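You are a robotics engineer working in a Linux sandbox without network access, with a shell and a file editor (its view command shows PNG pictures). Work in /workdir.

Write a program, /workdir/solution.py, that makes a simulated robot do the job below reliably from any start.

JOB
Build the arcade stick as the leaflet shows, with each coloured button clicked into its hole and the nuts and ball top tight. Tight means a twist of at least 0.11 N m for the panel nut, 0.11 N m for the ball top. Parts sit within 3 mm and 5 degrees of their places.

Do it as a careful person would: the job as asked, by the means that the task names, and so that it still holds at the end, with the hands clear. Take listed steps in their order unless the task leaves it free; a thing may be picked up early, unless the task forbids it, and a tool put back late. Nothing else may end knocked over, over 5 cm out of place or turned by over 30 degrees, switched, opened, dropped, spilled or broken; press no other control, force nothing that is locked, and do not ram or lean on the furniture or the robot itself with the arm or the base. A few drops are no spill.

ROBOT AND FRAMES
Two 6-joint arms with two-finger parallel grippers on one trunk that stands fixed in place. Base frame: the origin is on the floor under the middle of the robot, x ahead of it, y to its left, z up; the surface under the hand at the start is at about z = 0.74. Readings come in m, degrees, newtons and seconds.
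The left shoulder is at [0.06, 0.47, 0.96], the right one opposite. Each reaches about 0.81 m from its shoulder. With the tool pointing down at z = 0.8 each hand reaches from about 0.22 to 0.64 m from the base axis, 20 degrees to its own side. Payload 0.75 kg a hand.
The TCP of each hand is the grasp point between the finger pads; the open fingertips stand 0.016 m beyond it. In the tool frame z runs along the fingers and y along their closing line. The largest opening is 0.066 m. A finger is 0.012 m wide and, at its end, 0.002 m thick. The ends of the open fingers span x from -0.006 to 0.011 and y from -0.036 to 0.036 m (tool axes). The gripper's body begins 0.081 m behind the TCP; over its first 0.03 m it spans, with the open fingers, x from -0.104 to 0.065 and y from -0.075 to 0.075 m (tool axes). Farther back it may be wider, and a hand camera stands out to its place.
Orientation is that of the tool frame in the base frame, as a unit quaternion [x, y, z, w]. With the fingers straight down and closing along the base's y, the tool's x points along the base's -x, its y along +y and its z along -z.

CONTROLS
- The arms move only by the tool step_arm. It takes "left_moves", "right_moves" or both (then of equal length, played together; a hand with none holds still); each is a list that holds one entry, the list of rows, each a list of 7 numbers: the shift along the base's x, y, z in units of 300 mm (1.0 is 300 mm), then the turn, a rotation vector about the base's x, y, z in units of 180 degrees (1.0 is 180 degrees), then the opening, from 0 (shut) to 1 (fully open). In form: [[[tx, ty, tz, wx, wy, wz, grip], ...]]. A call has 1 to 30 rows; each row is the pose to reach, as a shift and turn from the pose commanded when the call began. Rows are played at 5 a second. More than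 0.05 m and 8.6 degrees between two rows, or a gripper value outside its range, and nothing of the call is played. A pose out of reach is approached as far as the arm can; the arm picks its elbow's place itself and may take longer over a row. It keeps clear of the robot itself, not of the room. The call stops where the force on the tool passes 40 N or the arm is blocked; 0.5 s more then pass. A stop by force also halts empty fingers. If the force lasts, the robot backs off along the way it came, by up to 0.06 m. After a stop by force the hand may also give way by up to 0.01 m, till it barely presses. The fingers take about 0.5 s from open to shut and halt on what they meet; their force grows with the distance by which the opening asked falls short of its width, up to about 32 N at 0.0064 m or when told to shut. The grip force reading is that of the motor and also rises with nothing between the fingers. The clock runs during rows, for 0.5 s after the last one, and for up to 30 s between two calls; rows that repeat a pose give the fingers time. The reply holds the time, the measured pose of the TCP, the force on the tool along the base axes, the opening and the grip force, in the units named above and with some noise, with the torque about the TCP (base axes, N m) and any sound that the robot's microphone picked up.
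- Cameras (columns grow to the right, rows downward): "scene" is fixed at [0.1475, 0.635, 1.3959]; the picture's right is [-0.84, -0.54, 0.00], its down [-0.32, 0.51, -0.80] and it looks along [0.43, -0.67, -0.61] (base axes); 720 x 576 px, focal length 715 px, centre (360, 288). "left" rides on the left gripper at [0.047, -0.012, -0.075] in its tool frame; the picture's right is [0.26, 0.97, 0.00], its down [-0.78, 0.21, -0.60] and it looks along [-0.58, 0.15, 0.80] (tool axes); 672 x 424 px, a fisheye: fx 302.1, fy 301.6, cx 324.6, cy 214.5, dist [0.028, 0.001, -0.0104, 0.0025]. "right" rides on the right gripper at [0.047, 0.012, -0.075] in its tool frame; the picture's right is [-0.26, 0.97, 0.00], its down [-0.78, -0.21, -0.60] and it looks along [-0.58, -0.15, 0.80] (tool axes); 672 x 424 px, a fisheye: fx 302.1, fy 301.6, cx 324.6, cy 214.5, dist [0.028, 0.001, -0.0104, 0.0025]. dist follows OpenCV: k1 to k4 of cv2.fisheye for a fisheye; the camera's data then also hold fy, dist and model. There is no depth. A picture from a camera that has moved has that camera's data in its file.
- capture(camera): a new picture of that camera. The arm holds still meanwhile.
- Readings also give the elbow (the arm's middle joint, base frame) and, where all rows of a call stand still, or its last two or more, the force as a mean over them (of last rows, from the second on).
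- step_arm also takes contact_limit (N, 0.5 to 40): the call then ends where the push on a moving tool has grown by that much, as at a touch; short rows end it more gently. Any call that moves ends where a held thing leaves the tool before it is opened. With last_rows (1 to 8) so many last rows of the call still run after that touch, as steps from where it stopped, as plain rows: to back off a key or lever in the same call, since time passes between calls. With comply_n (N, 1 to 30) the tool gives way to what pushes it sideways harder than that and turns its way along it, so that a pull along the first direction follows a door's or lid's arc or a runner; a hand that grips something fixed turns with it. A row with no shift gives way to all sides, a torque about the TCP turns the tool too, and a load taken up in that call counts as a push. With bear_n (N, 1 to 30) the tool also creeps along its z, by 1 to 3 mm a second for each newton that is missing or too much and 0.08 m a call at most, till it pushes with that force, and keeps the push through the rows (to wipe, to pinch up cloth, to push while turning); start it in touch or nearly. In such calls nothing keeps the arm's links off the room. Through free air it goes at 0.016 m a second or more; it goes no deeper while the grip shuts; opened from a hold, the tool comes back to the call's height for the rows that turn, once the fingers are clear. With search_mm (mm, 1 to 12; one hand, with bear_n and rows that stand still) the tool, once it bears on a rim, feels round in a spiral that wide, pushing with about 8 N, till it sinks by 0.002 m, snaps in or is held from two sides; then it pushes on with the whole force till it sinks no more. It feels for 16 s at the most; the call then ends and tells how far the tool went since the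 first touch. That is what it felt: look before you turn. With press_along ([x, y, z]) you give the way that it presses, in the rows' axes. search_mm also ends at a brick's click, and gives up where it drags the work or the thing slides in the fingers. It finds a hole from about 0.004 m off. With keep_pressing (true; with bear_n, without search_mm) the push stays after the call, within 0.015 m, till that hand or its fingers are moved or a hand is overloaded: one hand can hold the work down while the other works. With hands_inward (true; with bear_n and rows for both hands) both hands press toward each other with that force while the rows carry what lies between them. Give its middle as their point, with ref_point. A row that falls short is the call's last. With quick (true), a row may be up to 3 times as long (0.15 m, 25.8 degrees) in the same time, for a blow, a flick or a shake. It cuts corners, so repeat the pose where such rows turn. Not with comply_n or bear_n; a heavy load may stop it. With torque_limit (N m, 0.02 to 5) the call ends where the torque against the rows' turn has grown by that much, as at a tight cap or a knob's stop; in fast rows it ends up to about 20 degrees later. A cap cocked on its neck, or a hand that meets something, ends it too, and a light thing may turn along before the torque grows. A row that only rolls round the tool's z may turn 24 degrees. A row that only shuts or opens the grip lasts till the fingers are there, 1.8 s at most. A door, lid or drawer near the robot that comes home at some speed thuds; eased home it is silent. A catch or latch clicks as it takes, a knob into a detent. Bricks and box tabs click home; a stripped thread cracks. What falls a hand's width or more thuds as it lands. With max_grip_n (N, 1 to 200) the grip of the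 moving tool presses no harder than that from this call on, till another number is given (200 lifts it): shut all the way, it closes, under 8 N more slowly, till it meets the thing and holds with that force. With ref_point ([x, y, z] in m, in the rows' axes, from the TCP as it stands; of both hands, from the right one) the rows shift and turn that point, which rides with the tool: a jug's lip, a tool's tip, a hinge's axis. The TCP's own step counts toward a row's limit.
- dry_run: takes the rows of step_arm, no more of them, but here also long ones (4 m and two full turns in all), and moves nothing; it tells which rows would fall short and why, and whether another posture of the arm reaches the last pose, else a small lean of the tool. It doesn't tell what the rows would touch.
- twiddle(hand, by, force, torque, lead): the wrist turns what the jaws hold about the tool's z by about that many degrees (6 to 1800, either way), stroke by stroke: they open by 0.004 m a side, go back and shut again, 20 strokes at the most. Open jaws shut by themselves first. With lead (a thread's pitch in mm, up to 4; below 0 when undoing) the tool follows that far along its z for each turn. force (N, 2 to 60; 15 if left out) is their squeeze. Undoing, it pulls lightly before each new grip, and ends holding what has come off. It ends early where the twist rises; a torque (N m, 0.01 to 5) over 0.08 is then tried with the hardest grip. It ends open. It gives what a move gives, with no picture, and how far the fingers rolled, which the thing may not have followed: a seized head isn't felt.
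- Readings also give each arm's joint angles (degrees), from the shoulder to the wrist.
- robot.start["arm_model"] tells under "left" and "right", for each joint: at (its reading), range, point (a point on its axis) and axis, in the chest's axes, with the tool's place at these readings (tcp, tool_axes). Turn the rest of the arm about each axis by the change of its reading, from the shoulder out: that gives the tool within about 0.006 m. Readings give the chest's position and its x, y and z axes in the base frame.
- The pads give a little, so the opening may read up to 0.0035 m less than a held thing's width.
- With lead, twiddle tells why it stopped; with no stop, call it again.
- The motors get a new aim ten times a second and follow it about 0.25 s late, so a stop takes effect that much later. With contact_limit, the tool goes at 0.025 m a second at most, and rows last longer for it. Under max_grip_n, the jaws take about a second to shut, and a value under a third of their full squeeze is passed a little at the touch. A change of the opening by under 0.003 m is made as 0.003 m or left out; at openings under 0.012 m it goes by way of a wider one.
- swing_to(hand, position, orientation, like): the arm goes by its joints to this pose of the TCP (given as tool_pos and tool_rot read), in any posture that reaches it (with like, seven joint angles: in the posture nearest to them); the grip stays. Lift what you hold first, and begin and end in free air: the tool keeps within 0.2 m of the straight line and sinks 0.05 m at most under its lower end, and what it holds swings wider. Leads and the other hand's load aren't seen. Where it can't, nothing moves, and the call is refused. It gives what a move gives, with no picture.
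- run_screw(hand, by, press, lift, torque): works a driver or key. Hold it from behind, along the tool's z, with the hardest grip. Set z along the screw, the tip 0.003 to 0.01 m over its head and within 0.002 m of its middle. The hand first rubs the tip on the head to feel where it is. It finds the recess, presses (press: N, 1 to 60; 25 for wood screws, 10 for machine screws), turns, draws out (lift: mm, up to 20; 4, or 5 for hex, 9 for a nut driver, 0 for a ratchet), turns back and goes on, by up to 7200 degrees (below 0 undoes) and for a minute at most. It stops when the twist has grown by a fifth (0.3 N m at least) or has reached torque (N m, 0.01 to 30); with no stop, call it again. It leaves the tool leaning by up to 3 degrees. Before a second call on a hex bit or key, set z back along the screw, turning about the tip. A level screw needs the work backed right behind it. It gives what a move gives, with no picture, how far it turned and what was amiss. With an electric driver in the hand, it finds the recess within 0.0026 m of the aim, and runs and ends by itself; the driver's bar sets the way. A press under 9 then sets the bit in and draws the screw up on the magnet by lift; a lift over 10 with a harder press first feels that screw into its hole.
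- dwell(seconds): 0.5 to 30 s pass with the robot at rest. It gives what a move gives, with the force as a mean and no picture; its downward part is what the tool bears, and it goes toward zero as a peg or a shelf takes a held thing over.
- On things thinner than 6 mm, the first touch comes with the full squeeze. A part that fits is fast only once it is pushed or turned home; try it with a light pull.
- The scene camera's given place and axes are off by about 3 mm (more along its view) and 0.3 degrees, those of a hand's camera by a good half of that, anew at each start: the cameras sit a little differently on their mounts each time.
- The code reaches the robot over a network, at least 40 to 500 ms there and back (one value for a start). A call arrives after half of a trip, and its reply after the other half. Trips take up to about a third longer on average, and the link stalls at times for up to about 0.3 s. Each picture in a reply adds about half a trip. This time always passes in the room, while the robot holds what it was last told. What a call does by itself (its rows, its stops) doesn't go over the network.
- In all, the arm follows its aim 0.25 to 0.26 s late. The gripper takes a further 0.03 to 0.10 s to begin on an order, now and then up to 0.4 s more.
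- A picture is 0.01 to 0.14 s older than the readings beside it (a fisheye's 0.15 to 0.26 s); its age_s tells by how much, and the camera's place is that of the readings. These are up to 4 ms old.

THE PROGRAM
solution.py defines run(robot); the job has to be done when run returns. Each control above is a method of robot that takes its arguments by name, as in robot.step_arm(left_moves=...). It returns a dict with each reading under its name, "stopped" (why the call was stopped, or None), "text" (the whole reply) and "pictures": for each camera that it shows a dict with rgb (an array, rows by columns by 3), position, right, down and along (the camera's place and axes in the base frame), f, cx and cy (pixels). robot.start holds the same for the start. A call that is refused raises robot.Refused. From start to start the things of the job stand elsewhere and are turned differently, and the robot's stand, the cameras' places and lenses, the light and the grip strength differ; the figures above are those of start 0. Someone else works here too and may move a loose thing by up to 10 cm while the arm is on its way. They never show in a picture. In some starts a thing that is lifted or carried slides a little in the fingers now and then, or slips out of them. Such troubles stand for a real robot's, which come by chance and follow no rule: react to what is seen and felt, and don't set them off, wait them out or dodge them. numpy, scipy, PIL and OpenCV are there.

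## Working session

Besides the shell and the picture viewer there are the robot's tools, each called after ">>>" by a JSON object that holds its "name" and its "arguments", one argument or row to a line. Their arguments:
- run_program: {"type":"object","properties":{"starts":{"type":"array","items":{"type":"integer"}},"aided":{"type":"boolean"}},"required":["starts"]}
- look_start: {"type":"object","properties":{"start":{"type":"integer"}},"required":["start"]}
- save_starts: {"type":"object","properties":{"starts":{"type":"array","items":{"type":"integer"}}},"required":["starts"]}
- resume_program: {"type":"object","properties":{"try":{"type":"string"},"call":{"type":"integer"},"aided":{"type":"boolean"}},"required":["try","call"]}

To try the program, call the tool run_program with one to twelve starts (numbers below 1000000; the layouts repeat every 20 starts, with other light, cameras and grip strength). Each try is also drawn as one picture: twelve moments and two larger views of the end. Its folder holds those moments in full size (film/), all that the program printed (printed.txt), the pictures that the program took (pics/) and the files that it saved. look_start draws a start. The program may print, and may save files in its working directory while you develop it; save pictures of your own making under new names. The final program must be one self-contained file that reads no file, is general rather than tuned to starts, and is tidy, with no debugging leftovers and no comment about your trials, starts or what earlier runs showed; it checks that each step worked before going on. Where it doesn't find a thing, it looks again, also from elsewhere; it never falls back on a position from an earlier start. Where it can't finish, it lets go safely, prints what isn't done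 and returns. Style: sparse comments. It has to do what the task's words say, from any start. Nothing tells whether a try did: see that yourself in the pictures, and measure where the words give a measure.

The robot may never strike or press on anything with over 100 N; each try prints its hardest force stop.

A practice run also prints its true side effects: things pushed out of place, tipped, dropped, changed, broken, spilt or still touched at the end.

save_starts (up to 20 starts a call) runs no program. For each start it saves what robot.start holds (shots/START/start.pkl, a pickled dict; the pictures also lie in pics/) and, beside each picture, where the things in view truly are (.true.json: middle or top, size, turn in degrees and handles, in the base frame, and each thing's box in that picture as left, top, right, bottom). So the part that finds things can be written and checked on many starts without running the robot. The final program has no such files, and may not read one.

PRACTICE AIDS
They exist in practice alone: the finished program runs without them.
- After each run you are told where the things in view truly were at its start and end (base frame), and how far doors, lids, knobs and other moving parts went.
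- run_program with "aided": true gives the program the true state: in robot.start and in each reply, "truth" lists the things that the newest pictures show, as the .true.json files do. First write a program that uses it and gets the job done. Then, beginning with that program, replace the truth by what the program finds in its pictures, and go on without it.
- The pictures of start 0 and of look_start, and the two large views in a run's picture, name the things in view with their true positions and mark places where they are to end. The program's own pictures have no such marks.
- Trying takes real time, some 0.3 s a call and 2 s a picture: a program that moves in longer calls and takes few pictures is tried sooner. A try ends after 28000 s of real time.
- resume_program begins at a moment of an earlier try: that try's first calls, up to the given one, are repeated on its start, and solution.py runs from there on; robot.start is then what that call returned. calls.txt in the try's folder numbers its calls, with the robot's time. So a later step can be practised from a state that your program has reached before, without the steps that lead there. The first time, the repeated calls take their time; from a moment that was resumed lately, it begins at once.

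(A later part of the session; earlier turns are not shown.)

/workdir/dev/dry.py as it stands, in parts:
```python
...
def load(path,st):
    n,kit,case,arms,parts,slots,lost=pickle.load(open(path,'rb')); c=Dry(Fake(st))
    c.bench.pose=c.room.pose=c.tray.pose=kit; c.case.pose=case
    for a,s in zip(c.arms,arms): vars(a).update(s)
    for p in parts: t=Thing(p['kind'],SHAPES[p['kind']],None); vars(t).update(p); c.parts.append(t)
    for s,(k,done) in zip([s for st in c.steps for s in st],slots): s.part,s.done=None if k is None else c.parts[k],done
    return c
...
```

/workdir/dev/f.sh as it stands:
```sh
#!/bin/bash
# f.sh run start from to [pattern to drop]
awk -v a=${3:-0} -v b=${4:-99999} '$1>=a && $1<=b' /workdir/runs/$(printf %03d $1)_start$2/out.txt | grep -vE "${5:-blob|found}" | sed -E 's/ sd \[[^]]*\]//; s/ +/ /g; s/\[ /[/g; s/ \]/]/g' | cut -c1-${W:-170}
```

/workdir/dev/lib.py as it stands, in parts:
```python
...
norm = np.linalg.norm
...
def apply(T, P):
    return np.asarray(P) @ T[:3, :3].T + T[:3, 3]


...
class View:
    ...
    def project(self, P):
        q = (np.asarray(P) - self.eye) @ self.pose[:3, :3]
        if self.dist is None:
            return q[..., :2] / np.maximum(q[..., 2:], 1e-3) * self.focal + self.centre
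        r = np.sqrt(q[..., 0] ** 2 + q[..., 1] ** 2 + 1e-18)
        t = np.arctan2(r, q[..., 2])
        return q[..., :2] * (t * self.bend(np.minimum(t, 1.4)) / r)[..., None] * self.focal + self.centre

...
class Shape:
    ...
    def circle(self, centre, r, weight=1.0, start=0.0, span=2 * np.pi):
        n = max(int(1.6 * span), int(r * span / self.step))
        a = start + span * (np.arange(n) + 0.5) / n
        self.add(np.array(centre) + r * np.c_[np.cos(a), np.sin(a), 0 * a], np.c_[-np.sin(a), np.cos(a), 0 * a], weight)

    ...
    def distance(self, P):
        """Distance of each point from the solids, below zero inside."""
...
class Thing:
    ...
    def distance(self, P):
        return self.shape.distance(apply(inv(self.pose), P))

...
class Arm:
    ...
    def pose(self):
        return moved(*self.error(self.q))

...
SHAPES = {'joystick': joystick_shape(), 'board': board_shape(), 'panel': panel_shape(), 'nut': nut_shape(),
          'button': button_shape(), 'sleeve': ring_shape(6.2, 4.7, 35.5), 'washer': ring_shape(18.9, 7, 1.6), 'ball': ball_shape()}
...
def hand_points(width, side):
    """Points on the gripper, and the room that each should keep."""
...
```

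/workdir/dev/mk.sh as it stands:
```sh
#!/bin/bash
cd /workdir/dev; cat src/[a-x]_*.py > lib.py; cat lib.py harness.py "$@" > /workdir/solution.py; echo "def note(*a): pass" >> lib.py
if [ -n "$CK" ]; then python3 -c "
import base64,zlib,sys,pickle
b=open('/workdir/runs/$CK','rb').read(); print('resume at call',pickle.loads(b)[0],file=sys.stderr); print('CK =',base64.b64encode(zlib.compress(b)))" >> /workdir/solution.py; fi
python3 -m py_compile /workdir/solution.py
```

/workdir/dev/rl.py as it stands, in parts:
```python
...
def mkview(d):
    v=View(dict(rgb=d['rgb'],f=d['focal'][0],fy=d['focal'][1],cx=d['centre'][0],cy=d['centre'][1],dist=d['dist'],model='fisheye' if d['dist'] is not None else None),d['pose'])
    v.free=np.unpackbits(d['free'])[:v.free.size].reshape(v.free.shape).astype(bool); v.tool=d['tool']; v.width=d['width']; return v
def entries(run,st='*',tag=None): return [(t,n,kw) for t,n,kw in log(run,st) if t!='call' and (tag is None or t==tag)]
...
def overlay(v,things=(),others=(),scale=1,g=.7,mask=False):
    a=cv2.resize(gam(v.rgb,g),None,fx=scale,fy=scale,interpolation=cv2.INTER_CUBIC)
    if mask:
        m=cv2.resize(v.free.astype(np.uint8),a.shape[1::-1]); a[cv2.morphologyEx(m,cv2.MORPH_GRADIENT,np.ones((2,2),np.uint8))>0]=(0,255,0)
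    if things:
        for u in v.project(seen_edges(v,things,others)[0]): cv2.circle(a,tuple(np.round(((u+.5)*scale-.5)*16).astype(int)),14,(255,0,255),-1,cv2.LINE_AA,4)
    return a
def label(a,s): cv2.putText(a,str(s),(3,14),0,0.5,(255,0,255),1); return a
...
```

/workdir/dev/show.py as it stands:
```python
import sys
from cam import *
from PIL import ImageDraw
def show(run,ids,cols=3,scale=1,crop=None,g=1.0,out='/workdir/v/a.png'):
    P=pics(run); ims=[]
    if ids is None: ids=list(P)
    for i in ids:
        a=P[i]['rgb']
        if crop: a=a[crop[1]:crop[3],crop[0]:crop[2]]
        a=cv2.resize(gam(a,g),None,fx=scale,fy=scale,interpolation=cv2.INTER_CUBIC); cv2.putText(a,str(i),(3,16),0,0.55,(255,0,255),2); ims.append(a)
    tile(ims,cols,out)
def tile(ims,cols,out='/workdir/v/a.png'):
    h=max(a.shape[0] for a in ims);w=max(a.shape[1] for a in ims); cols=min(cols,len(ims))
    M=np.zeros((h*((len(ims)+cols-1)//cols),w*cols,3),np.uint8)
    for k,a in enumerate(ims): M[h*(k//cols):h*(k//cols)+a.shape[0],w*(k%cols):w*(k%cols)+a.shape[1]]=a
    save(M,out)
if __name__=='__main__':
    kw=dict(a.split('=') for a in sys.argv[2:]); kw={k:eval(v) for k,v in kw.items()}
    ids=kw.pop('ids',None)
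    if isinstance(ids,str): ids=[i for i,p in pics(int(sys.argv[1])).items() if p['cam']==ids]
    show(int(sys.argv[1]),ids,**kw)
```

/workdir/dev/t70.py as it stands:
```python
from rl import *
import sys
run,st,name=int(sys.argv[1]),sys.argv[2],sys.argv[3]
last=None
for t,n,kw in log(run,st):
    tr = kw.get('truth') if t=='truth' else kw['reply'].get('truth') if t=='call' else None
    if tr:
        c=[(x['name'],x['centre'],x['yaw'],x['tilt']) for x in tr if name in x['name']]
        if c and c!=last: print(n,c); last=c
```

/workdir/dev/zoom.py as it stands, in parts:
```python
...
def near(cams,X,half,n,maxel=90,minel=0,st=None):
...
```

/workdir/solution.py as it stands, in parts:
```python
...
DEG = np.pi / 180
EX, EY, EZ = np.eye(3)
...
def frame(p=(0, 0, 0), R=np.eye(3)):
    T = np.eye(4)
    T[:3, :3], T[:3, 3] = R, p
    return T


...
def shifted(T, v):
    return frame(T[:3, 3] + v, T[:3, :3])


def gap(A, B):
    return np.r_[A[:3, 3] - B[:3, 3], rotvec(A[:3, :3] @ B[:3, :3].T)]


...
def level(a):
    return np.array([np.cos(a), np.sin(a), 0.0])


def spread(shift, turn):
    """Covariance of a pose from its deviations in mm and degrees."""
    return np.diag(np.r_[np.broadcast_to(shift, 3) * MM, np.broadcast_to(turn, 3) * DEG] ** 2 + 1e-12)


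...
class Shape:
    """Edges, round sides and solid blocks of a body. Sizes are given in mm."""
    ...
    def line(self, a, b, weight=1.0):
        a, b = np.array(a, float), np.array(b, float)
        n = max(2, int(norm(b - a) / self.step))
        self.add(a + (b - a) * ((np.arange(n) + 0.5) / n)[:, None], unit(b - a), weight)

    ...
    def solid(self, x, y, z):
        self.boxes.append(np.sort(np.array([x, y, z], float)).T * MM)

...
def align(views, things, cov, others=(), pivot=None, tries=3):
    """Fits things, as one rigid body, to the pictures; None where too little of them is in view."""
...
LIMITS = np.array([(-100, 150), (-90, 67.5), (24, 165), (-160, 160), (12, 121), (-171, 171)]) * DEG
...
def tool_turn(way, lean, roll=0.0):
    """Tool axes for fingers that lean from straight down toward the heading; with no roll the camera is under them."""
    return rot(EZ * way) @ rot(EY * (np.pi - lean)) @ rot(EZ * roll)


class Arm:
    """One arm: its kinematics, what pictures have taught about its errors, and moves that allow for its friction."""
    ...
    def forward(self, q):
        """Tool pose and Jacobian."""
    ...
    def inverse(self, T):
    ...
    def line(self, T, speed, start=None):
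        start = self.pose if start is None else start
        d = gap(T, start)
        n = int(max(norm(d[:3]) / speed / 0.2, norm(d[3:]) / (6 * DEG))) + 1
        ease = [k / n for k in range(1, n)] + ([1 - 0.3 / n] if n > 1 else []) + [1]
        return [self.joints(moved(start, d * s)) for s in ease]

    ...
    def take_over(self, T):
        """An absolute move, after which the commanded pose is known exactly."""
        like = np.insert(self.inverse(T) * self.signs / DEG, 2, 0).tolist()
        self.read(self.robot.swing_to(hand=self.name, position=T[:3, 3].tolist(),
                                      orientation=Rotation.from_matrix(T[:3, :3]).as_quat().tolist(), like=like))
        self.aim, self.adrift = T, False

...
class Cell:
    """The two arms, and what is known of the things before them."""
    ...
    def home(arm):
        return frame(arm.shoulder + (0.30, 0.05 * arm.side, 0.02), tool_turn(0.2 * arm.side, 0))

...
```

View /workdir/v/a.png

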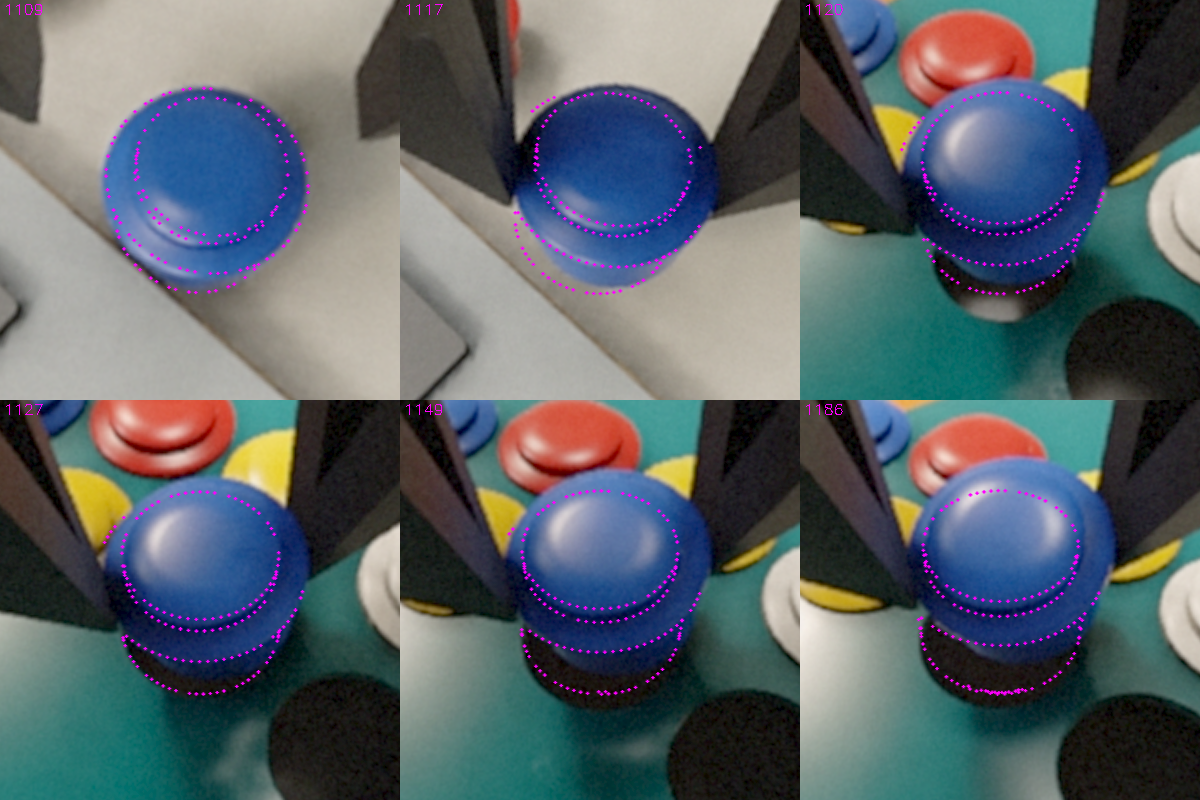

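```bash
cd /workdir/dev; ./f.sh 34 7 860 1410 | grep -E "refit|SLOT" | sed -E 's/\[[^]]*\] n/n/; s/->.*//; s/clock.*//' | tr '\n' ';' | sed 's/refit //g' | cut -c1-2500; echo; echo; ./f.sh 34 9 300 360 | cut -c1-150
```

```text
860 nut n 126 sh 0.55 ;860 SLOT blue button [20. 14.] ;865 button n 94 sh 0.64 ;874 button n 95 sh 0.56 ;877 button n 97 sh 0.65 ;880 button n 90 sh 0.65 ;888 button n 70 sh 0.67 ;897 SLOT red button [32. -20.] ;900 button n 89 sh 0.63 ;908 button n 94 sh 0.59 ;911 button n 95 sh 0.63 ;919 button n 86 sh 0.69 ;926 button n 89 sh 0.69 ;934 button n 73 sh 0.75 ;944 SLOT yellow button [32. -56.] ;947 button n 94 sh 0.75 ;954 button n 86 sh 0.55 ;957 button n 86 sh 0.54 ;961 button n 85 sh 0.59 ;966 button n 86 sh 0.63 ;972 button n 86 sh 0.60 ;982 button n 85 sh 0.78 ;991 SLOT white button [26. -92.] ;994 button n 99 sh 0.75 ;1002 button n 88 sh 0.51 ;1005 button n 87 sh 0.49 ;1014 button n 86 sh 0.53 ;1025 button n 87 sh 0.79 ;1034 SLOT white button [-18. 14.] ;1037 button n 92 sh 0.67 ;1044 button n 94 sh 0.54 ;1047 button n 92 sh 0.66 ;1054 button n 90 sh 0.68 ;1062 button n 73 sh 0.76 ;1072 SLOT yellow button [-6. -20.] ;1075 button n 94 sh 0.75 ;1082 button n 86 sh 0.49 ;1085 button n 87 sh 0.66 ;1088 button n 89 sh 0.63 ;1096 button n 82 sh 0.78 ;1106 SLOT blue button [-6. -56.] ;1109 button n 97 sh 0.41 ;1117 button n 87 sh 0.38 ;1120 button n 84 sh 0.32 ;1127 button n 88 sh 0.45 ;1135 button n 88 sh 0.44 ;1149 button n 88 sh 0.36 ;1160 button n 86 sh 0.30 ;1166 button n 92 sh 0.32 ;1173 button n 92 sh 0.30 ;1181 button n 89 sh 0.33 ;1186 button n 89 sh 0.33 ;1191 button n 90 sh 0.33 ;1202 button n 88 sh 0.35 ;1211 button n 87 sh 0.35 ;1217 button n 86 sh 0.34 ;1222 button n 92 sh 0.24 ;1222 button n 84 sh 0.31 ;1229 button n 89 sh 0.69 ;1232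 SLOT blue button [-6. -56.] ;1235 button n 105 sh 0.73 ;1244 button n 89 sh 0.58 ;1247 button n 91 sh 0.49 ;1256 button n 88 sh 0.49 ;1265 button n 85 sh 0.68 ;1272 SLOT red button [-12. -92.] ;1275 button n 103 sh 0.69 ;1283 button n 89 sh 0.59 ;1286 button n 90 sh 0.45 ;1286 button n 89 sh 0.46 ;1290 button n 89 sh 0.53 ;1300 button n 85 sh 0.75 ;1310 SLOT sleeve [2. 70.] ;1322 joystick n 119 sh 0.44 ;1327 sleeve n 59 sh 0.66 ;1334 sleeve n 50 sh 0.69 ;1337 sleeve n 51 sh 0.74 ;1346 sleeve n 51 sh 0.78 ;1373 sleeve n 43 sh 0.65 ;1373 SLOT washer [2. 70.] ;1376 washer n 81 sh 0.84 ;1384 washer n 68 sh 0.72 ;1387 washer n 68 sh 0.79 ;1396 washer n 67 sh 0.86 ;1408 washer n 61 sh 0.87 ;1408 SLOT ball [2. 70.] ;


300 sink [-34.32 239.92 784.31] lag 0.0 [-2.9 3.1 1.6]
301 sink [-34.22 239.67 778.9] lag 0.6 [-3.2 3.7 1.6]
302 sink [-33.24 240.05 774.17] lag 1.8 [-5.2 6.6 5.6]
303 sink [-33.15 239.96 774.18] lag 2.8 [-6.5 6. 6.7]
304 sink [-32.96 239.97 774.09] lag 3.6 [-8.4 7.6 9.1]
304 at pick err [1.96 -0.66 1.22 0.06 -0.17 -0.4] 0.001215406205209879
305 shut width 17.1 of 16.8 32.3
307 look left [-33.36 241.29 795.79] BAD
307 refit panel [0.8 -2.37 -0.29 0.63 -0.14 -0.55] n 236 sh 0.83 -> [-35.56 235.58 785.58]
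310 look left [4.88 0.65 868.02] BAD
310 refit panel [0.72 -0.29 -1.91 -4.44 -10.32 0.8] n 305 sh 0.75 -> [-0.03 2.57 856.06]
310 TROUBLE the left hand does not reach that far
313 look left [-33.6 244.35 793.23] BAD
313 refit panel [0.04 -0.07 -0.01 0.27 -0.09 -0.12] n 310 sh 0.79 -> [-36.28 237.42 782.43]
314 settle 0 [0.52 -0.41 1.97 -0.12 -0.11 -0.16] [0.55 -0.44 1.97]
315 settle 1 [-2.09 1.24 -2.8 0.29 0.16 0.42] [-2.13 1.32 -2.8]
316 sink [-30.63 243.77 779.48] lag -0.6 [0.8 -0.9 -0.2]
317 sink [-30.83 243.96 778.36] lag 0.4 [1.1 -0.8 -0.9]
318 sink [-31.55 244.65 774.74] lag -1.3 [-0.9 1.6 1.3]
319 sink [-31.45 244.65 774.74] lag 0.3 [-1.8 0.4 6.6]
320 sink [-31.45 244.56 774.65] lag 1.7 [-2.8 1.9 7.6]
321 sink [-31.36 244.56 774.64] lag 2.8 [-3.7 2.5 9.9]
324 look left [-29.03 242.64 812.] innov [-0.38 0.24 -0.11 0.07 0.12 -0.07] n 18 sh 0.92 BAD
324 refit panel [1.13 -0.62 0.53 -0.13 0.02 -0.29] n 401 sh 0.86 -> [-33.87 237.38 764.03]
327 scene [0.52 0.01 -0.01 0.01 -0. 0.09] 0.5726899037000617
327 SLOT panel [0. 0.] clock 645.4 real 429 cpu 43
327 truth [('joystick ', [0.503, 0.01, 0.801], -91.0, 0), ('top panel', [0.466, 0.178, 0.765], 0.0, 0)]
327 PLAN panel [-33.9 237.4 765.5] t0 s0.86 left cost 1.40 lean 35
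331 look left [2.57 -1.24 830.28] innov [0.12 0.3 0.03 -0.05 0.06 -0.02] n 350 sh 0.75 
334 look left [-32.94 240.48 801.42] BAD
334 refit panel [-0.24 0.21 0.2 -0.09 -0.04 0.09] n 409 sh 0.87 -> [-34.11 237.59 764.23]
335 settle 0 [-2.93 1.68 -1.93 0.44 0.01 0.02] [-2.93 1.77 -1.9]
336 settle 1 [0.42 -0.13 -0.39 0.03 0.3 -0.13] [0.37 -0.13 -0.4]
337 sink [-34.25 241.21 783.17] lag -0.2 [-4.1 3.7 1.9]
338 sink [-34.37 241.14 777.06] lag -0.3 [-4.8 3.9 1.9]
339 sink [-33.6 240.86 774.36] lag 1.3 [-4.2 4.6 3.8]
340 sink [-33.12 240.57 774.08] lag 2.5 [-4.7 5.9 5.6]
341 sink [-32.81 240.26 774.06] lag 3.4 [-8. 7.8 10.4]
341 at pick err [0.98 -0.84 1.29 0.17 -0.45 -0.23] 0.0012893209624226243
342 >> step_arm stopped in row 1 (left hand): the force on the tool passed its limit at 40 N (the readings are from after the stop); the commanded pos
342 TROUBLE the left hand did not get through: stopped in row 1 (left hand): the force on the tool passed its limit at 40 N (the readings are from aft
346 scene [0.53 -0. -0.01 0.01 -0. 0.1] 0.5804422430701831
346 SLOT panel [0. 0.] clock 682.6 real 451 cpu 44
346 truth [('joystick ', [0.503, 0.01, 0.801], -91.0, 0), ('top panel', [0.355, 0.417, 0.971], -64.0, 13)]
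346 PLAN panel [-34.1 237.6 765.7] t0 s0.87 left cost 1.44 lean 35
348 >> step_arm None ['heard: thud']
350 look left [-2.6 2.85 822.55] innov [-0.25 0.09 -0.26 0. -0.22 0.06] n 640 sh 0.76 
353 look left [-35.25 236.13 799.86] innov [-0.22 0.29 0.3 0.05 0.09 -0.04] n 109 sh 0.82 
353 refit panel [-5.59 3.19 -0.05 0.17 0.02 0.19] n 501 sh 0.26 -> [-39.69 240.8 764.18]
353 TROUBLE the panel is no longer where it was
356 scene [0.51 0. -0.01 0.01 -0. 0.09] 0.5788756921685598
356 SLOT panel [0. 0.] clock 711.1 real 464 cpu 45
356 truth [('joystick ', [0.503, 0.01, 0.801], -91.0, 0), ('top panel', [0.353, 0.419, 0.741], -64.0, 0)]
359 look left [-183.19 334.03 911.96] innov [-0.1 0.54 0.9 0.04 0.06 0.16] n 242 sh 0.75 
```

```bash
cd /workdir/dev; grep -E "found|SLOT|TROUBLE|PLAN|STAGE|refit" /workdir/runs/034_start17/out.txt | sed -E 's/ +/ /g' | cut -c1-170 | head -50; python3 t70.py 34 17 joy
```

```text
110 found board [-149.4 90.1 765.7] t0 s0.67
110 found panel [-35.4 238.4 765.5] t0 s0.77
110 found washer [-167.5 -165.1 761.1] t0 s0.75
110 found yellow button [-120.8 -105.9 764.8] t0 s0.72
110 found yellow button [ -17.1 -350.5 754.8] t0 s0.68
110 found blue button [ 42.8 -365. 753.8] t0 s0.68
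110 found ball [-165.5 -297.6 764.4] t0 s0.64
110 found nut [ -95.5 -187.3 756.7] t0 s0.71
110 found red button [ -40.9 -236.4 764.6] t0 s0.68
110 found nut [-145.5 -373. 746.1] t5 s0.54
110 found sleeve [-172.6 -116. 766.8] t0 s0.62
110 found white button [ -78.7 -363.1 755.7] t0 s0.59
110 found nut [ -90.5 -270.5 756.7] t0 s0.69
110 found red button [ 11.1 -290.5 765.4] t0 s0.68
110 found nut [-150.3 -226.2 756.6] t0 s0.72
110 found blue button [ 63.3 -290.5 764.8] t0 s0.66
130 found joystick [-277.1 -29.9 761.8] t90 s0.56
130 found white button [ -41.3 -182.5 766.1] t0 s0.70
130 SLOT joystick [ 2. 70.] clock 344.3 real 197 cpu 48
130 STAGE joystick [-277.1 -29.9 761.8] t90 s0.56 right lean 60 -> joystick [-170. -40. 793.4] t0 s0.56
134 refit joystick [-4.55 -0.64 -0.07 0. 0.04 0.03] n 227 sh 0.11 sd [0.61 0.88 0.3 0.3 0.3 1.42] -> [-238.06 -33.73 762.09]
134 TROUBLE the joystick is no longer where it was
138 SLOT joystick [ 2. 70.] clock 385.2 real 217 cpu 55
171 found joystick [-277.1 -29.2 761.7] t91 s0.55
171 STAGE joystick [-277.1 -29.2 761.7] t91 s0.55 right lean 60 -> joystick [-170. -40. 793.4] t0 s0.55
175 refit joystick [-4.68 1.16 -0.08 0.02 0.04 -0.4 ] n 229 sh 0.11 sd [0.61 0.77 0.3 0.3 0.3 1.48] -> [-238.29 -31.91 762.09]
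175 TROUBLE the joystick is no longer where it was
179 SLOT joystick [ 2. 70.] clock 517.8 real 296 cpu 81
212 found joystick [-276.9 -29.6 762. ] t91 s0.57
212 STAGE joystick [-276.9 -29.6 762. ] t91 s0.57 right lean 60 -> joystick [-170. -40. 793.4] t0 s0.57
216 refit joystick [-5.52 0.37 -0.09 0.01 0.04 -0.21] n 235 sh 0.11 sd [0.65 2.97 0.3 0.3 0.3 1.43] -> [-238.91 -32.66 762.29]
216 TROUBLE the joystick is no longer where it was
220 SLOT joystick [ 2. 70.] clock 648.2 real 377 cpu 105
253 found joystick [-276.9 -29.7 761.9] t90 s0.57
253 STAGE joystick [-276.9 -29.7 761.9] t90 s0.57 right lean 60 -> joystick [-170. -40. 793.4] t0 s0.57
257 refit joystick [-0.26 0.62 -0.02 0. 0.12 0.36] n 235 sh 0.11 sd [0.51 0.44 0.29 0.29 0.25 0.79] -> [-233.64 -32.1 762.12]
257 TROUBLE the joystick is no longer where it was
261 SLOT joystick [ 2. 70.] clock 777.4 real 454 cpu 128
314 found joystick [-276.8 -30.2 762.2] t91 s0.55
314 STAGE joystick [-276.8 -30.2 762.2] t91 s0.55 right lean 60 -> joystick [-170. -40. 793.4] t0 s0.55
320 refit joystick [ 2.28 0.43 0.02 -0.06 0.04 1.89] n 236 sh 0.13 sd [0.47 0.66 0.3 0.29 0.23 0.8 ] -> [-230.92 -31.2 762.66]
320 TROUBLE the joystick is no longer where it was
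324 SLOT joystick [ 2. 70.] clock 991.9 real 574 cpu 169
367 found joystick [-277.1 -29.6 762.2] t90 s0.57
367 STAGE joystick [-277.1 -29.6 762.2] t90 s0.57 right lean 60 -> joystick [-170. -40. 793.4] t0 s0.57
371 refit joystick [-4.53 1.16 -0.08 0.01 0.04 -0.62] n 232 sh 0.12 sd [0.59 0.54 0.29 0.29 0.3 1.17] -> [-238.12 -32.35 762.38]
371 TROUBLE the joystick is no longer where it was
375 SLOT joystick [ 2. 70.] clock 1161.3 real 671 cpu 203
408 found joystick [-277.1 -29.6 762.2] t91 s0.55
408 STAGE joystick [-277.1 -29.6 762.2] t91 s0.55 right lean 60 -> joystick [-170. -40. 793.4] t0 s0.55
0 [('joystick unit', [0.224, -0.04, 0.762], -94.0, 90)]
```

```bash
cd /workdir/dev; ./f.sh 34 17 120 138 | cut -c1-150; cat > t75.py <<'E'
from rl import *
En=entries(34,'17'); ims=[]
J=[k for t,n,k in En if t=='refit' and n==134][0]
th=Thing('joystick',SHAPES['joystick'],J['before'])
for t,n,kw in En:
    if t=='look' and 112<n<136 : ims.append(label(overlay(mkview(kw['view']),[th]),n))
tile([ims[0],ims[1],ims[2],ims[-1]],2)
E
python3 t75.py
```

```text
120 look right [-64.18 -259.15 911.46] innov [0.98 -0.85 -0.48 0.16 0.05 0.21] n 477 sh 0.61 
123 look right [-297.61 -56.74 894.39] innov [-1.63 -0.21 0.66 0.09 -0.07 0.13] n 352 sh 0.70 
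127 look right [-240.11 -16.37 912.53] innov [0.29 -0.27 -0.11 0.04 0.04 -0.19] n 75 sh 0.88 
130 look right [-221.05 -80.48 893.51] innov [0.01 -0.15 -0.23 0.02 0. 0.14] n 369 sh 0.74 
130 SLOT joystick [2. 70.] clock 344.3 real 197 cpu 48
130 truth [('top panel', [0.465, 0.228, 0.765], 0.0, 0)]
130 STAGE joystick [-277.1 -29.9 761.8] t90 s0.56 right lean 60 -> joystick [-170. -40. 793.4] t0 s0.56
134 look right [-299.38 -29.33 830.4] innov [-3.32 -0.1 -3.02 -0.53 -0.61 0.25] n 111 sh 0.60 
134 refit joystick [-4.55 -0.64 -0.07 0. 0.04 0.03] n 227 sh 0.11 -> [-238.06 -33.73 762.09]
134 TROUBLE the joystick is no longer where it was
138 scene [0.94 -0.17 -0.03 -0. 0.03 0.1] 0.6511026928168989
138 SLOT joystick [2. 70.] clock 385.2 real 217 cpu 55
138 truth [('top panel', [0.465, 0.228, 0.765], 0.0, 0)]
```

View /workdir/v/a.png

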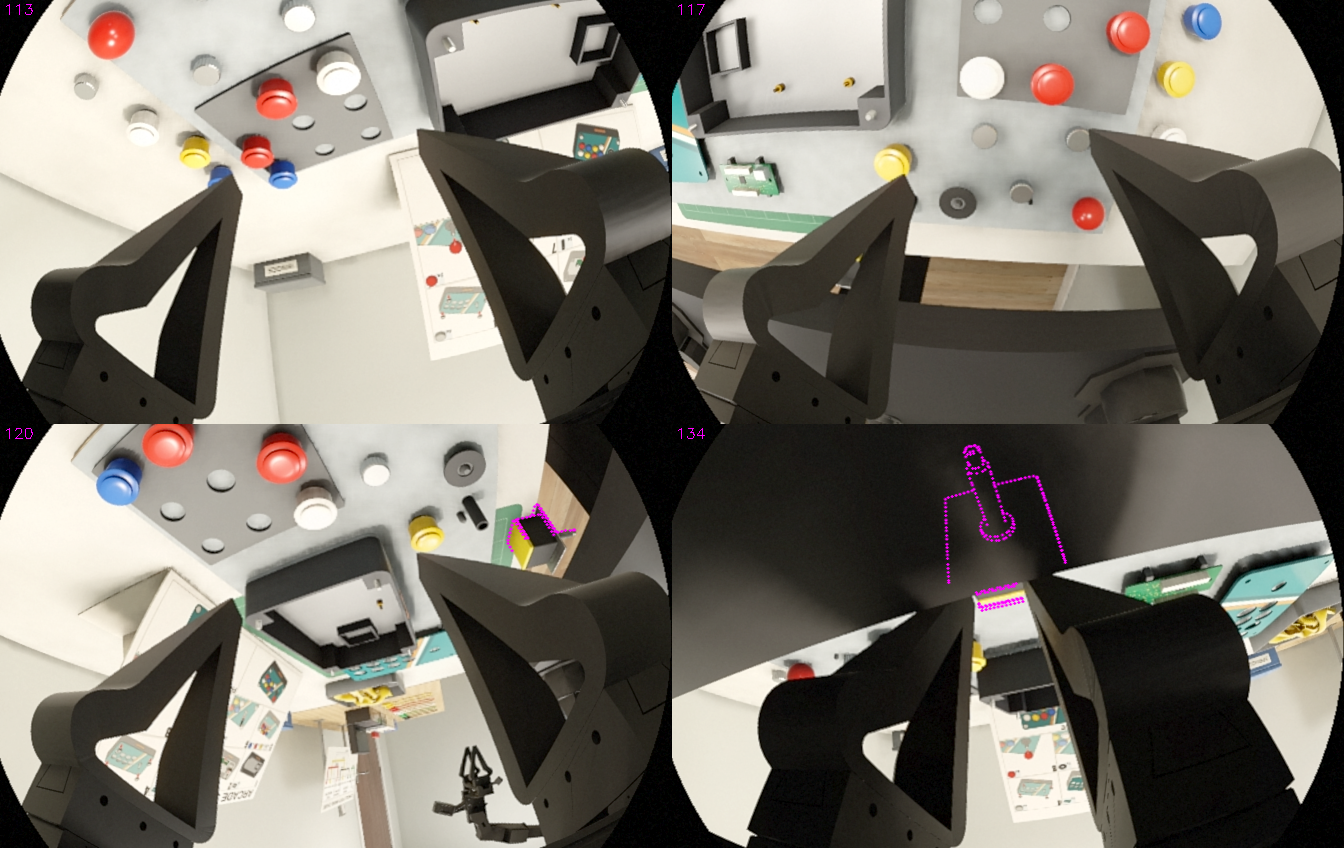

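```bash
cd /workdir/dev; cat > t76.py <<'E'
from rl import *
En=entries(34,'17'); ims=[]
def draw(v):
    a=gam(v.rgb,.45).copy()
    for (x,z,c) in ((0.16,0.80,(255,0,0)),(0.16,0.76,(0,255,0)),(0.16,0.84,(0,128,255))):
        for y in np.arange(-.6,.6,.02):
            P=np.array([x,y,z])
            if (P-v.eye)@v.pose[:3,2]>0: cv2.circle(a,tuple(v.project(P).astype(int)),1,c,-1)
    return a
for t,n,kw in En:
    if t=='look' and n in (117,123,127,134): v=mkview(kw['view']); print(n,v.eye); ims.append(label(draw(v),n))
tile(ims,2)
E
python3 t76.py
```

```text
117 [ 0.5  -0.2   1.01]
123 [ 0.12 -0.11  0.94]
127 [0.3  0.   0.99]
134 [ 0.11 -0.02  0.87]
```

View /workdir/v/a.png

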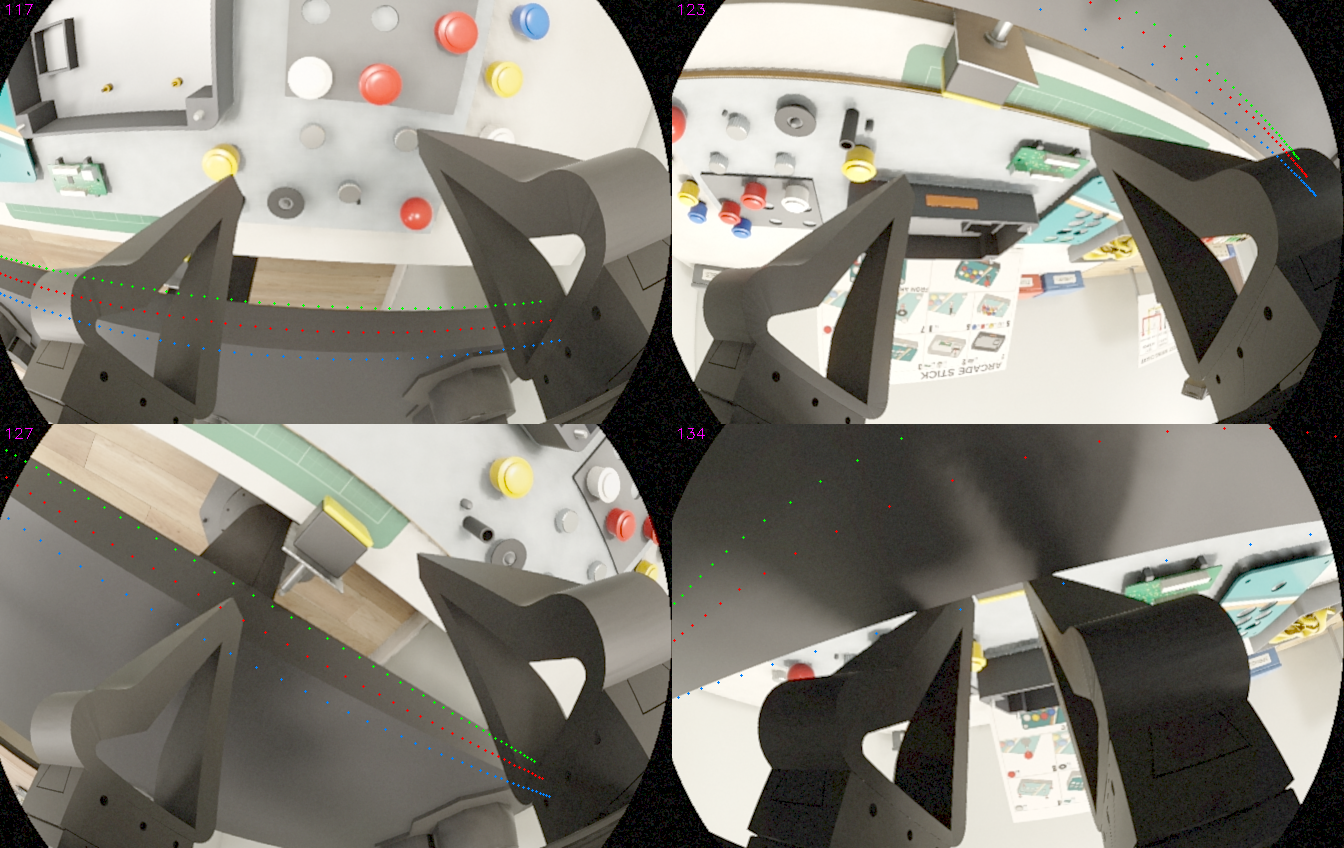

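```bash
cd /workdir/dev; cat > t77.py <<'E'
from rl import *
En=entries(34,'17')
vs=[mkview(kw['view']) for t,n,kw in En if t=='look' and n in (117,123,127,134)]+[mkview(kw['view']) for t,n,kw in En if t=='scene'][:1]
s=Shape(); s.line((160,-330,845),(160,330,845)); s.solid((0,1),(0,1),(0,1))
f=align(vs,[Thing('p',s,frame())],spread((4,.01,4),.01),pivot=np.array([.16,0,.845])); print(f.d*1e3,f.share,f.count)
E
python3 t77.py
cat > x2.py <<'E'

def run(robot):
    import pickle
    rng = np.random.default_rng(1); out = []
    arm = Arm(robot, 'right'); arm.take_over(Cell.home(arm))
    while len(out) < 420:
        p = np.array([rng.uniform(0.17, 0.28), rng.uniform(-0.55, 0.1), rng.uniform(0.75, 0.86)])
        if len(out) % 2: p = arm.shoulder * (1, 1, 0) + rng.uniform(0.13, 0.24) * level(rng.uniform(-0.4, 1.4)) + EZ * rng.uniform(0.75, 0.92)
        T = frame(p, tool_turn(rng.uniform(-np.pi, np.pi), rng.uniform(0, 45) * DEG, rng.uniform(-np.pi, np.pi)))
        q = arm.inverse(T)
        if np.minimum(q - LIMITS[:, 0], LIMITS[:, 1] - q).min() < 3 * DEG or p[0] < 0.17: continue
        qs = [arm.q + (q - arm.q) * s for s in (0.25, 0.5, 0.75, 1)]
        Ts = [shifted(arm.forward(x)[0], 0.08 * EZ) for x in qs] + [T]
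        rows = [[*(gap(P, arm.aim) / np.repeat([0.3, np.pi], 3)).tolist(), 0.6] for P in Ts]
        try: r = robot.dry_run(right_moves=[rows]); out.append((T, r['text']))
        except robot.Refused as e: out.append((T, 'REF ' + str(e)))
    pickle.dump(out, open('dry.pkl', 'wb'))
E
./mk.sh x2.py; echo "def note(*a): pass" >> /workdir/solution.py
```

```text
[ 4.13 -0.    5.32  0.02  0.   -0.02] 0.46464846803819293 401.0
```

>>> {"name": "run_program", "arguments": {
  "starts": [7],
  "aided": true
}}

```text
start 7: the program ran to its end; ended at 63 s after 421 calls; force stops 0; side effects: none; picture: runs/035_start7/film.png
truly, at the start (base frame, m): encoder board middle [0.3, 0.08, 0.766], turned -90.0 degrees; joystick unit middle [0.259, -0.077, 0.794], turned -45.0 degrees; top panel middle [0.415, 0.228, 0.765], turned 0.0 degrees; shaft sleeve middle [0.38, -0.149, 0.768], turned 173.0 degrees; dust washer middle [0.283, -0.175, 0.761], turned -90.0 degrees; panel nut middle [0.347, -0.156, 0.756], turned -90.0 degrees; panel nut middle [0.498, -0.347, 0.752], turned 23.0 degrees; panel nut middle [0.333, -0.106, 0.756], turned -118.0 degrees; panel nut middle [0.316, -0.31, 0.756], turned -53.0 degrees; blue arcade button middle [0.377, -0.353, 0.757], turned -4.0 degrees; red arcade button middle [0.409, -0.246, 0.765], turned -90.0 degrees; yellow arcade button middle [0.461, -0.246, 0.765], turned -90.0 degrees; white arcade button middle [0.513, -0.246, 0.765], turned -90.0 degrees; white arcade button middle [0.409, -0.192, 0.765], turned -90.0 degrees; yellow arcade button middle [0.461, -0.192, 0.765], turned -90.0 degrees; blue arcade button middle [0.315, -0.24, 0.765], turned -125.0 degrees
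truly, at the end (base frame, m): encoder board middle [0.3, 0.08, 0.766], turned -90.0 degrees; joystick unit middle [0.259, -0.077, 0.794], turned -45.0 degrees; top panel middle [0.415, 0.228, 0.765], turned 0.0 degrees; shaft sleeve middle [0.38, -0.149, 0.768], turned 173.0 degrees; dust washer middle [0.283, -0.175, 0.761], turned -90.0 degrees; panel nut middle [0.347, -0.156, 0.756], turned -90.0 degrees; panel nut middle [0.498, -0.347, 0.752], turned 23.0 degrees; panel nut middle [0.333, -0.106, 0.756], turned -118.0 degrees; panel nut middle [0.316, -0.31, 0.756], turned -53.0 degrees; blue arcade button middle [0.377, -0.353, 0.757], turned -4.0 degrees; red arcade button middle [0.409, -0.246, 0.765], turned -90.0 degrees; yellow arcade button middle [0.461, -0.246, 0.765], turned -90.0 degrees; white arcade button middle [0.513, -0.246, 0.765], turned -90.0 degrees; white arcade button middle [0.409, -0.192, 0.765], turned -90.0 degrees; yellow arcade button middle [0.461, -0.192, 0.765], turned -90.0 degrees; blue arcade button middle [0.315, -0.24, 0.765], turned -125.0 degrees
```

```bash
cd /workdir/dev; cat > t78.py <<'E'
from rl import *
import re
out=pickle.load(open('/workdir/runs/035_start7/dry.pkl','rb'))
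print(collections.Counter(re.sub(r'[-\d.]+','#',t)[:200] for _,t in out).most_common(6))
pl=Shape(); pl.solid((-400,164),(-600,600),(765,850))
P0=hand_points(0.04,1)[0]
R=[]
for T,t in out:
    P=apply(T,P0); dp=pl.distance(P); r=norm(P[:,:2]-(0.06,-0.47),axis=1)
    bad='row 5' in t and 'body' in t
    k=dp.argmin(); j=r.argmin()
    R.append((bad,dp.min(),r.min(),P[j,2],*P0[k],*P0[j]))
R=np.array(R); R[:,1:]*=1e3
far=R[R[:,2]>160]; print('platform only')
for lo in range(-10,60,5):
    m=(far[:,1]>=lo)&(far[:,1]<lo+5); print(lo,m.sum(),far[m,0].sum())
print('column'); near=R[R[:,1]>25]
for lo in range(60,160,6):
    m=(near[:,2]>=lo)&(near[:,2]<lo+6); print(lo,m.sum(),near[m,0].sum(),'bad z',near[m&(near[:,0]>0),3].round(),'ok z',near[m&(near[:,0]==0),3].round()[:8])
E
python3 t78.py
```

```text
[('every row is in reach', 234), ("right hand would fall short: row # (row #: the arm would meet the robot's body; short by # m and # degrees; no clear posture reaches the last pose from here)", 62), ("right hand would fall short: row # (row #: the arm would meet the robot's body; short by # m and # degrees; no clear posture reaches the last pose from here; it does with the tool turned by [#, #, #] ", 49), ("right hand would fall short: row #, # (row #: the arm would meet the robot's body; short by # m and # degrees; no clear posture reaches the last pose from here)", 12), ('right hand would fall short: row #, # (row #: joint # at its end (# is at the shoulder); short by # m and # degrees; another posture of the arm reaches the last pose)', 12), ('right hand would fall short: row #, # (row #: the arm would meet the other arm; short by # m and # degrees; another posture of the arm reaches the last pose)', 11)]
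platform only
-10 5 3.0
-5 10 6.0
0 8 4.0
5 10 2.0
10 7 2.0
15 5 0.0
20 8 0.0
25 13 0.0
30 4 0.0
35 8 0.0
40 7 0.0
45 9 0.0
50 5 0.0
55 13 0.0
column
60 1 0.0 bad z [] ok z [974.]
66 1 0.0 bad z [] ok z [965.]
72 3 0.0 bad z [] ok z [1000.  970.  973.]
78 4 0.0 bad z [] ok z [ 955.  977. 1008.  999.]
84 8 0.0 bad z [] ok z [ 955. 1016.  949.  973.  953.  982.  938. 1025.]
90 2 0.0 bad z [] ok z [973. 889.]
96 2 0.0 bad z [] ok z [939. 995.]
102 1 0.0 bad z [] ok z [891.]
108 6 0.0 bad z [] ok z [980. 991. 937. 887. 897. 977.]
114 7 0.0 bad z [] ok z [ 989. 1004.  954.  952.  925.  903.  931.]
120 13 0.0 bad z [] ok z [ 928.  898.  914.  980.  981.  902. 1005.  916.]
126 7 0.0 bad z [] ok z [ 895.  915. 1003.  945.  955. 1039.  964.]
132 11 0.0 bad z [] ok z [1017.  980.  944.  915.  877. 1001.  858. 1015.]
138 8 0.0 bad z [] ok z [1015.  936.  949.  979.  917.  994. 1000.  939.]
144 6 0.0 bad z [] ok z [1000.  991.  979. 1000.  980.  968.]
150 14 0.0 bad z [] ok z [ 874.  855.  984.  929.  920.  982.  909. 1011.]
156 6 0.0 bad z [] ok z [925. 905. 824. 934. 765. 995.]
```

```bash
cd /workdir/dev; grep -E "found|SLOT|TROUBLE|PLAN|STAGE" /workdir/runs/034_start0/out.txt | sed -E 's/ +/ /g' | cut -c1-150 | head -40; ls /workdir/runs/034_start0/ck*; cat dry.py
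```

```text
110 found board [-149.4 90.6 765.6] t0 s0.63
110 found panel [-34.6 238. 765.4] t0 s0.69
110 found washer [-167.3 -165.1 761.1] t0 s0.73
110 found blue button [ 73.4 -366.4 753.5] t0 s0.59
110 found red button [-111.6 -86.3 764.9] t0 s0.57
110 found yellow button [-173. -311.4 764.9] t0 s0.55
110 found red button [ -39.7 -236.5 764.2] t0 s0.63
110 found white button [-146.8 -385.6 754.6] t0 s0.61
110 found nut [ -99.8 -381. 746. ] t6 s0.56
110 found nut [-156. -264.1 755.9] t0 s0.67
110 found nut [ -94.5 -185. 756.4] t0 s0.61
110 found yellow button [ 11.2 -182. 766.2] t0 s0.68
110 found nut [-105. -286.2 756.8] t0 s0.65
110 found white button [ -41.5 -182. 766.5] t0 s0.66
110 found blue button [ 64.6 -290.6 764.1] t0 s0.57
120 found joystick [-229.2 -12.9 789.8] t12 s0.56
132 found ball [ 4.8 -364.4 754.6] t0 s0.53
132 found sleeve [ 62.5 -233.4 767.2] t0 s0.53
132 SLOT joystick [ 2. 70.] clock 316.3 real 205 cpu 57
132 PLAN joystick [-229.2 -12.9 789.8] t12 s0.56 left cost 1.36 lean 30
207 SLOT board [-48. -30.] clock 449.2 real 290 cpu 60
363 TROUBLE the board cannot be brought to its place
366 SLOT board [-48. -30.] clock 734.4 real 489 cpu 90
517 TROUBLE the board cannot be brought to its place
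520 SLOT board [-48. -30.] clock 1007.3 real 673 cpu 122
673 TROUBLE the board cannot be brought to its place
676 SLOT board [-48. -30.] clock 1284.4 real 858 cpu 155
825 TROUBLE the board cannot be brought to its place
828 SLOT board [-48. -30.] clock 1553.3 real 1018 cpu 185
842 TROUBLE the right hand did not get through: stopped in row 7 (right hand): the held thing left the tool; the commanded pose is now the measured on
851 SLOT board [-48. -30.] clock 1604.0 real 1041 cpu 190
1014 TROUBLE the board cannot be brought to its place
1017 SLOT board [-48. -30.] clock 1900.0 real 1255 cpu 225
1180 TROUBLE the board cannot be brought to its place
1183 SLOT board [-48. -30.] clock 2198.2 real 1464 cpu 260
1285 TROUBLE the left hand did not get through: stopped in row 7 (left hand): the held thing left the tool; the commanded pose is now the measured one
/workdir/runs/034_start0/ck_1017.pkl
/workdir/runs/034_start0/ck_1183.pkl
/workdir/runs/034_start0/ck_132.pkl
/workdir/runs/034_start0/ck_207.pkl
/workdir/runs/034_start0/ck_366.pkl
/workdir/runs/034_start0/ck_520.pkl
/workdir/runs/034_start0/ck_676.pkl
/workdir/runs/034_start0/ck_828.pkl
/workdir/runs/034_start0/ck_851.pkl
# planning only: parts are moved by fiat
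from rl import *
import sys,time,lib
def load(path,st):
    n,kit,case,arms,parts,slots,lost=pickle.load(open(path,'rb')); c=Dry(Fake(st))
    c.bench.pose=c.room.pose=c.tray.pose=kit; c.case.pose=case
    for a,s in zip(c.arms,arms): vars(a).update(s)
    for p in parts: t=Thing(p['kind'],SHAPES[p['kind']],None); vars(t).update(p); c.parts.append(t)
    for s,(k,done) in zip([s for st in c.steps for s in st],slots): s.part,s.done=None if k is None else c.parts[k],done
    return c
class Dry(Job):
    def K(s,p): return (apply(inv(s.bench.pose),p)*1e3).round().astype(int)
    def pick(s,part,arm,grip):
        arm.held,arm.grasp,arm.width=part,inv(grip.pose),grip.width; T=part.pose@grip.pose
        s.out.append(f"{part.name[:3]}{s.K(part.middle)[:2]}t{part.tilt/DEG:.0f} {arm.name[0]}{angle(T[:3,2],-EZ)/DEG:.0f}")
    def set_down(s,arm,pose):
        p=arm.held; p.pose=s.spun(arm,pose); arm.held=None
        if p.tilt>45*DEG and p.kind=='button': p.pose=resting(p.put(frame(p.at,rot(EZ*heading(p.axis))@rot(EY*82*DEG))),[s.bench]).pose
    def search(s,*a): pass
    def fill(s,slot):
        s.out=[]; t=time.time(); lift=SEATS[slot.kind][0]*MM; goal=s.goal(slot)
        arm=s.fetch(slot,shifted(goal,lift*EZ)); g=shifted(s.spun(arm,shifted(goal,lift*EZ)),-lift*EZ); p=slot.part=arm.held
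        if slot.kind in SCREWED: s.out.append(f"turn{len(s.turnable(arm,g,lift))}")
        p.pose=g; arm.held=None
        if slot.kind in SCREWED: a,run=sweep(s.arms,p,s.obstacles(p)); s.out.append(f"sweep {a.name[0]}{angle(run[0].pose[:3,2],-EZ)/DEG:.0f}x{len(run)*5-5}")
        p.fitted=slot.done=True; print('  ',' > '.join(s.out),'%.0fs'%(time.time()-t) if time.time()-t>4 else '',end=';',flush=True)
if __name__=='__main__':
    for run,st in eval(sys.argv[1]):
        c=load(sorted(glob.glob(rdir(run,st)+'/ck_*.pkl'),key=lambda f:int(f.split('_')[-1][:-4]))[0],st); print('\n==',st)
        if st==4:
            for col,at,R in (('yellow',(-19,-366,755),rot(EZ*250*DEG)@rot(EY*82*DEG)),('white',(13,-366,755),np.eye(3))):
                c.parts.append(Thing('button',SHAPES['button'],frame(c.place(*at)-R@(0,0,.015),R),col))
        c.build()
```

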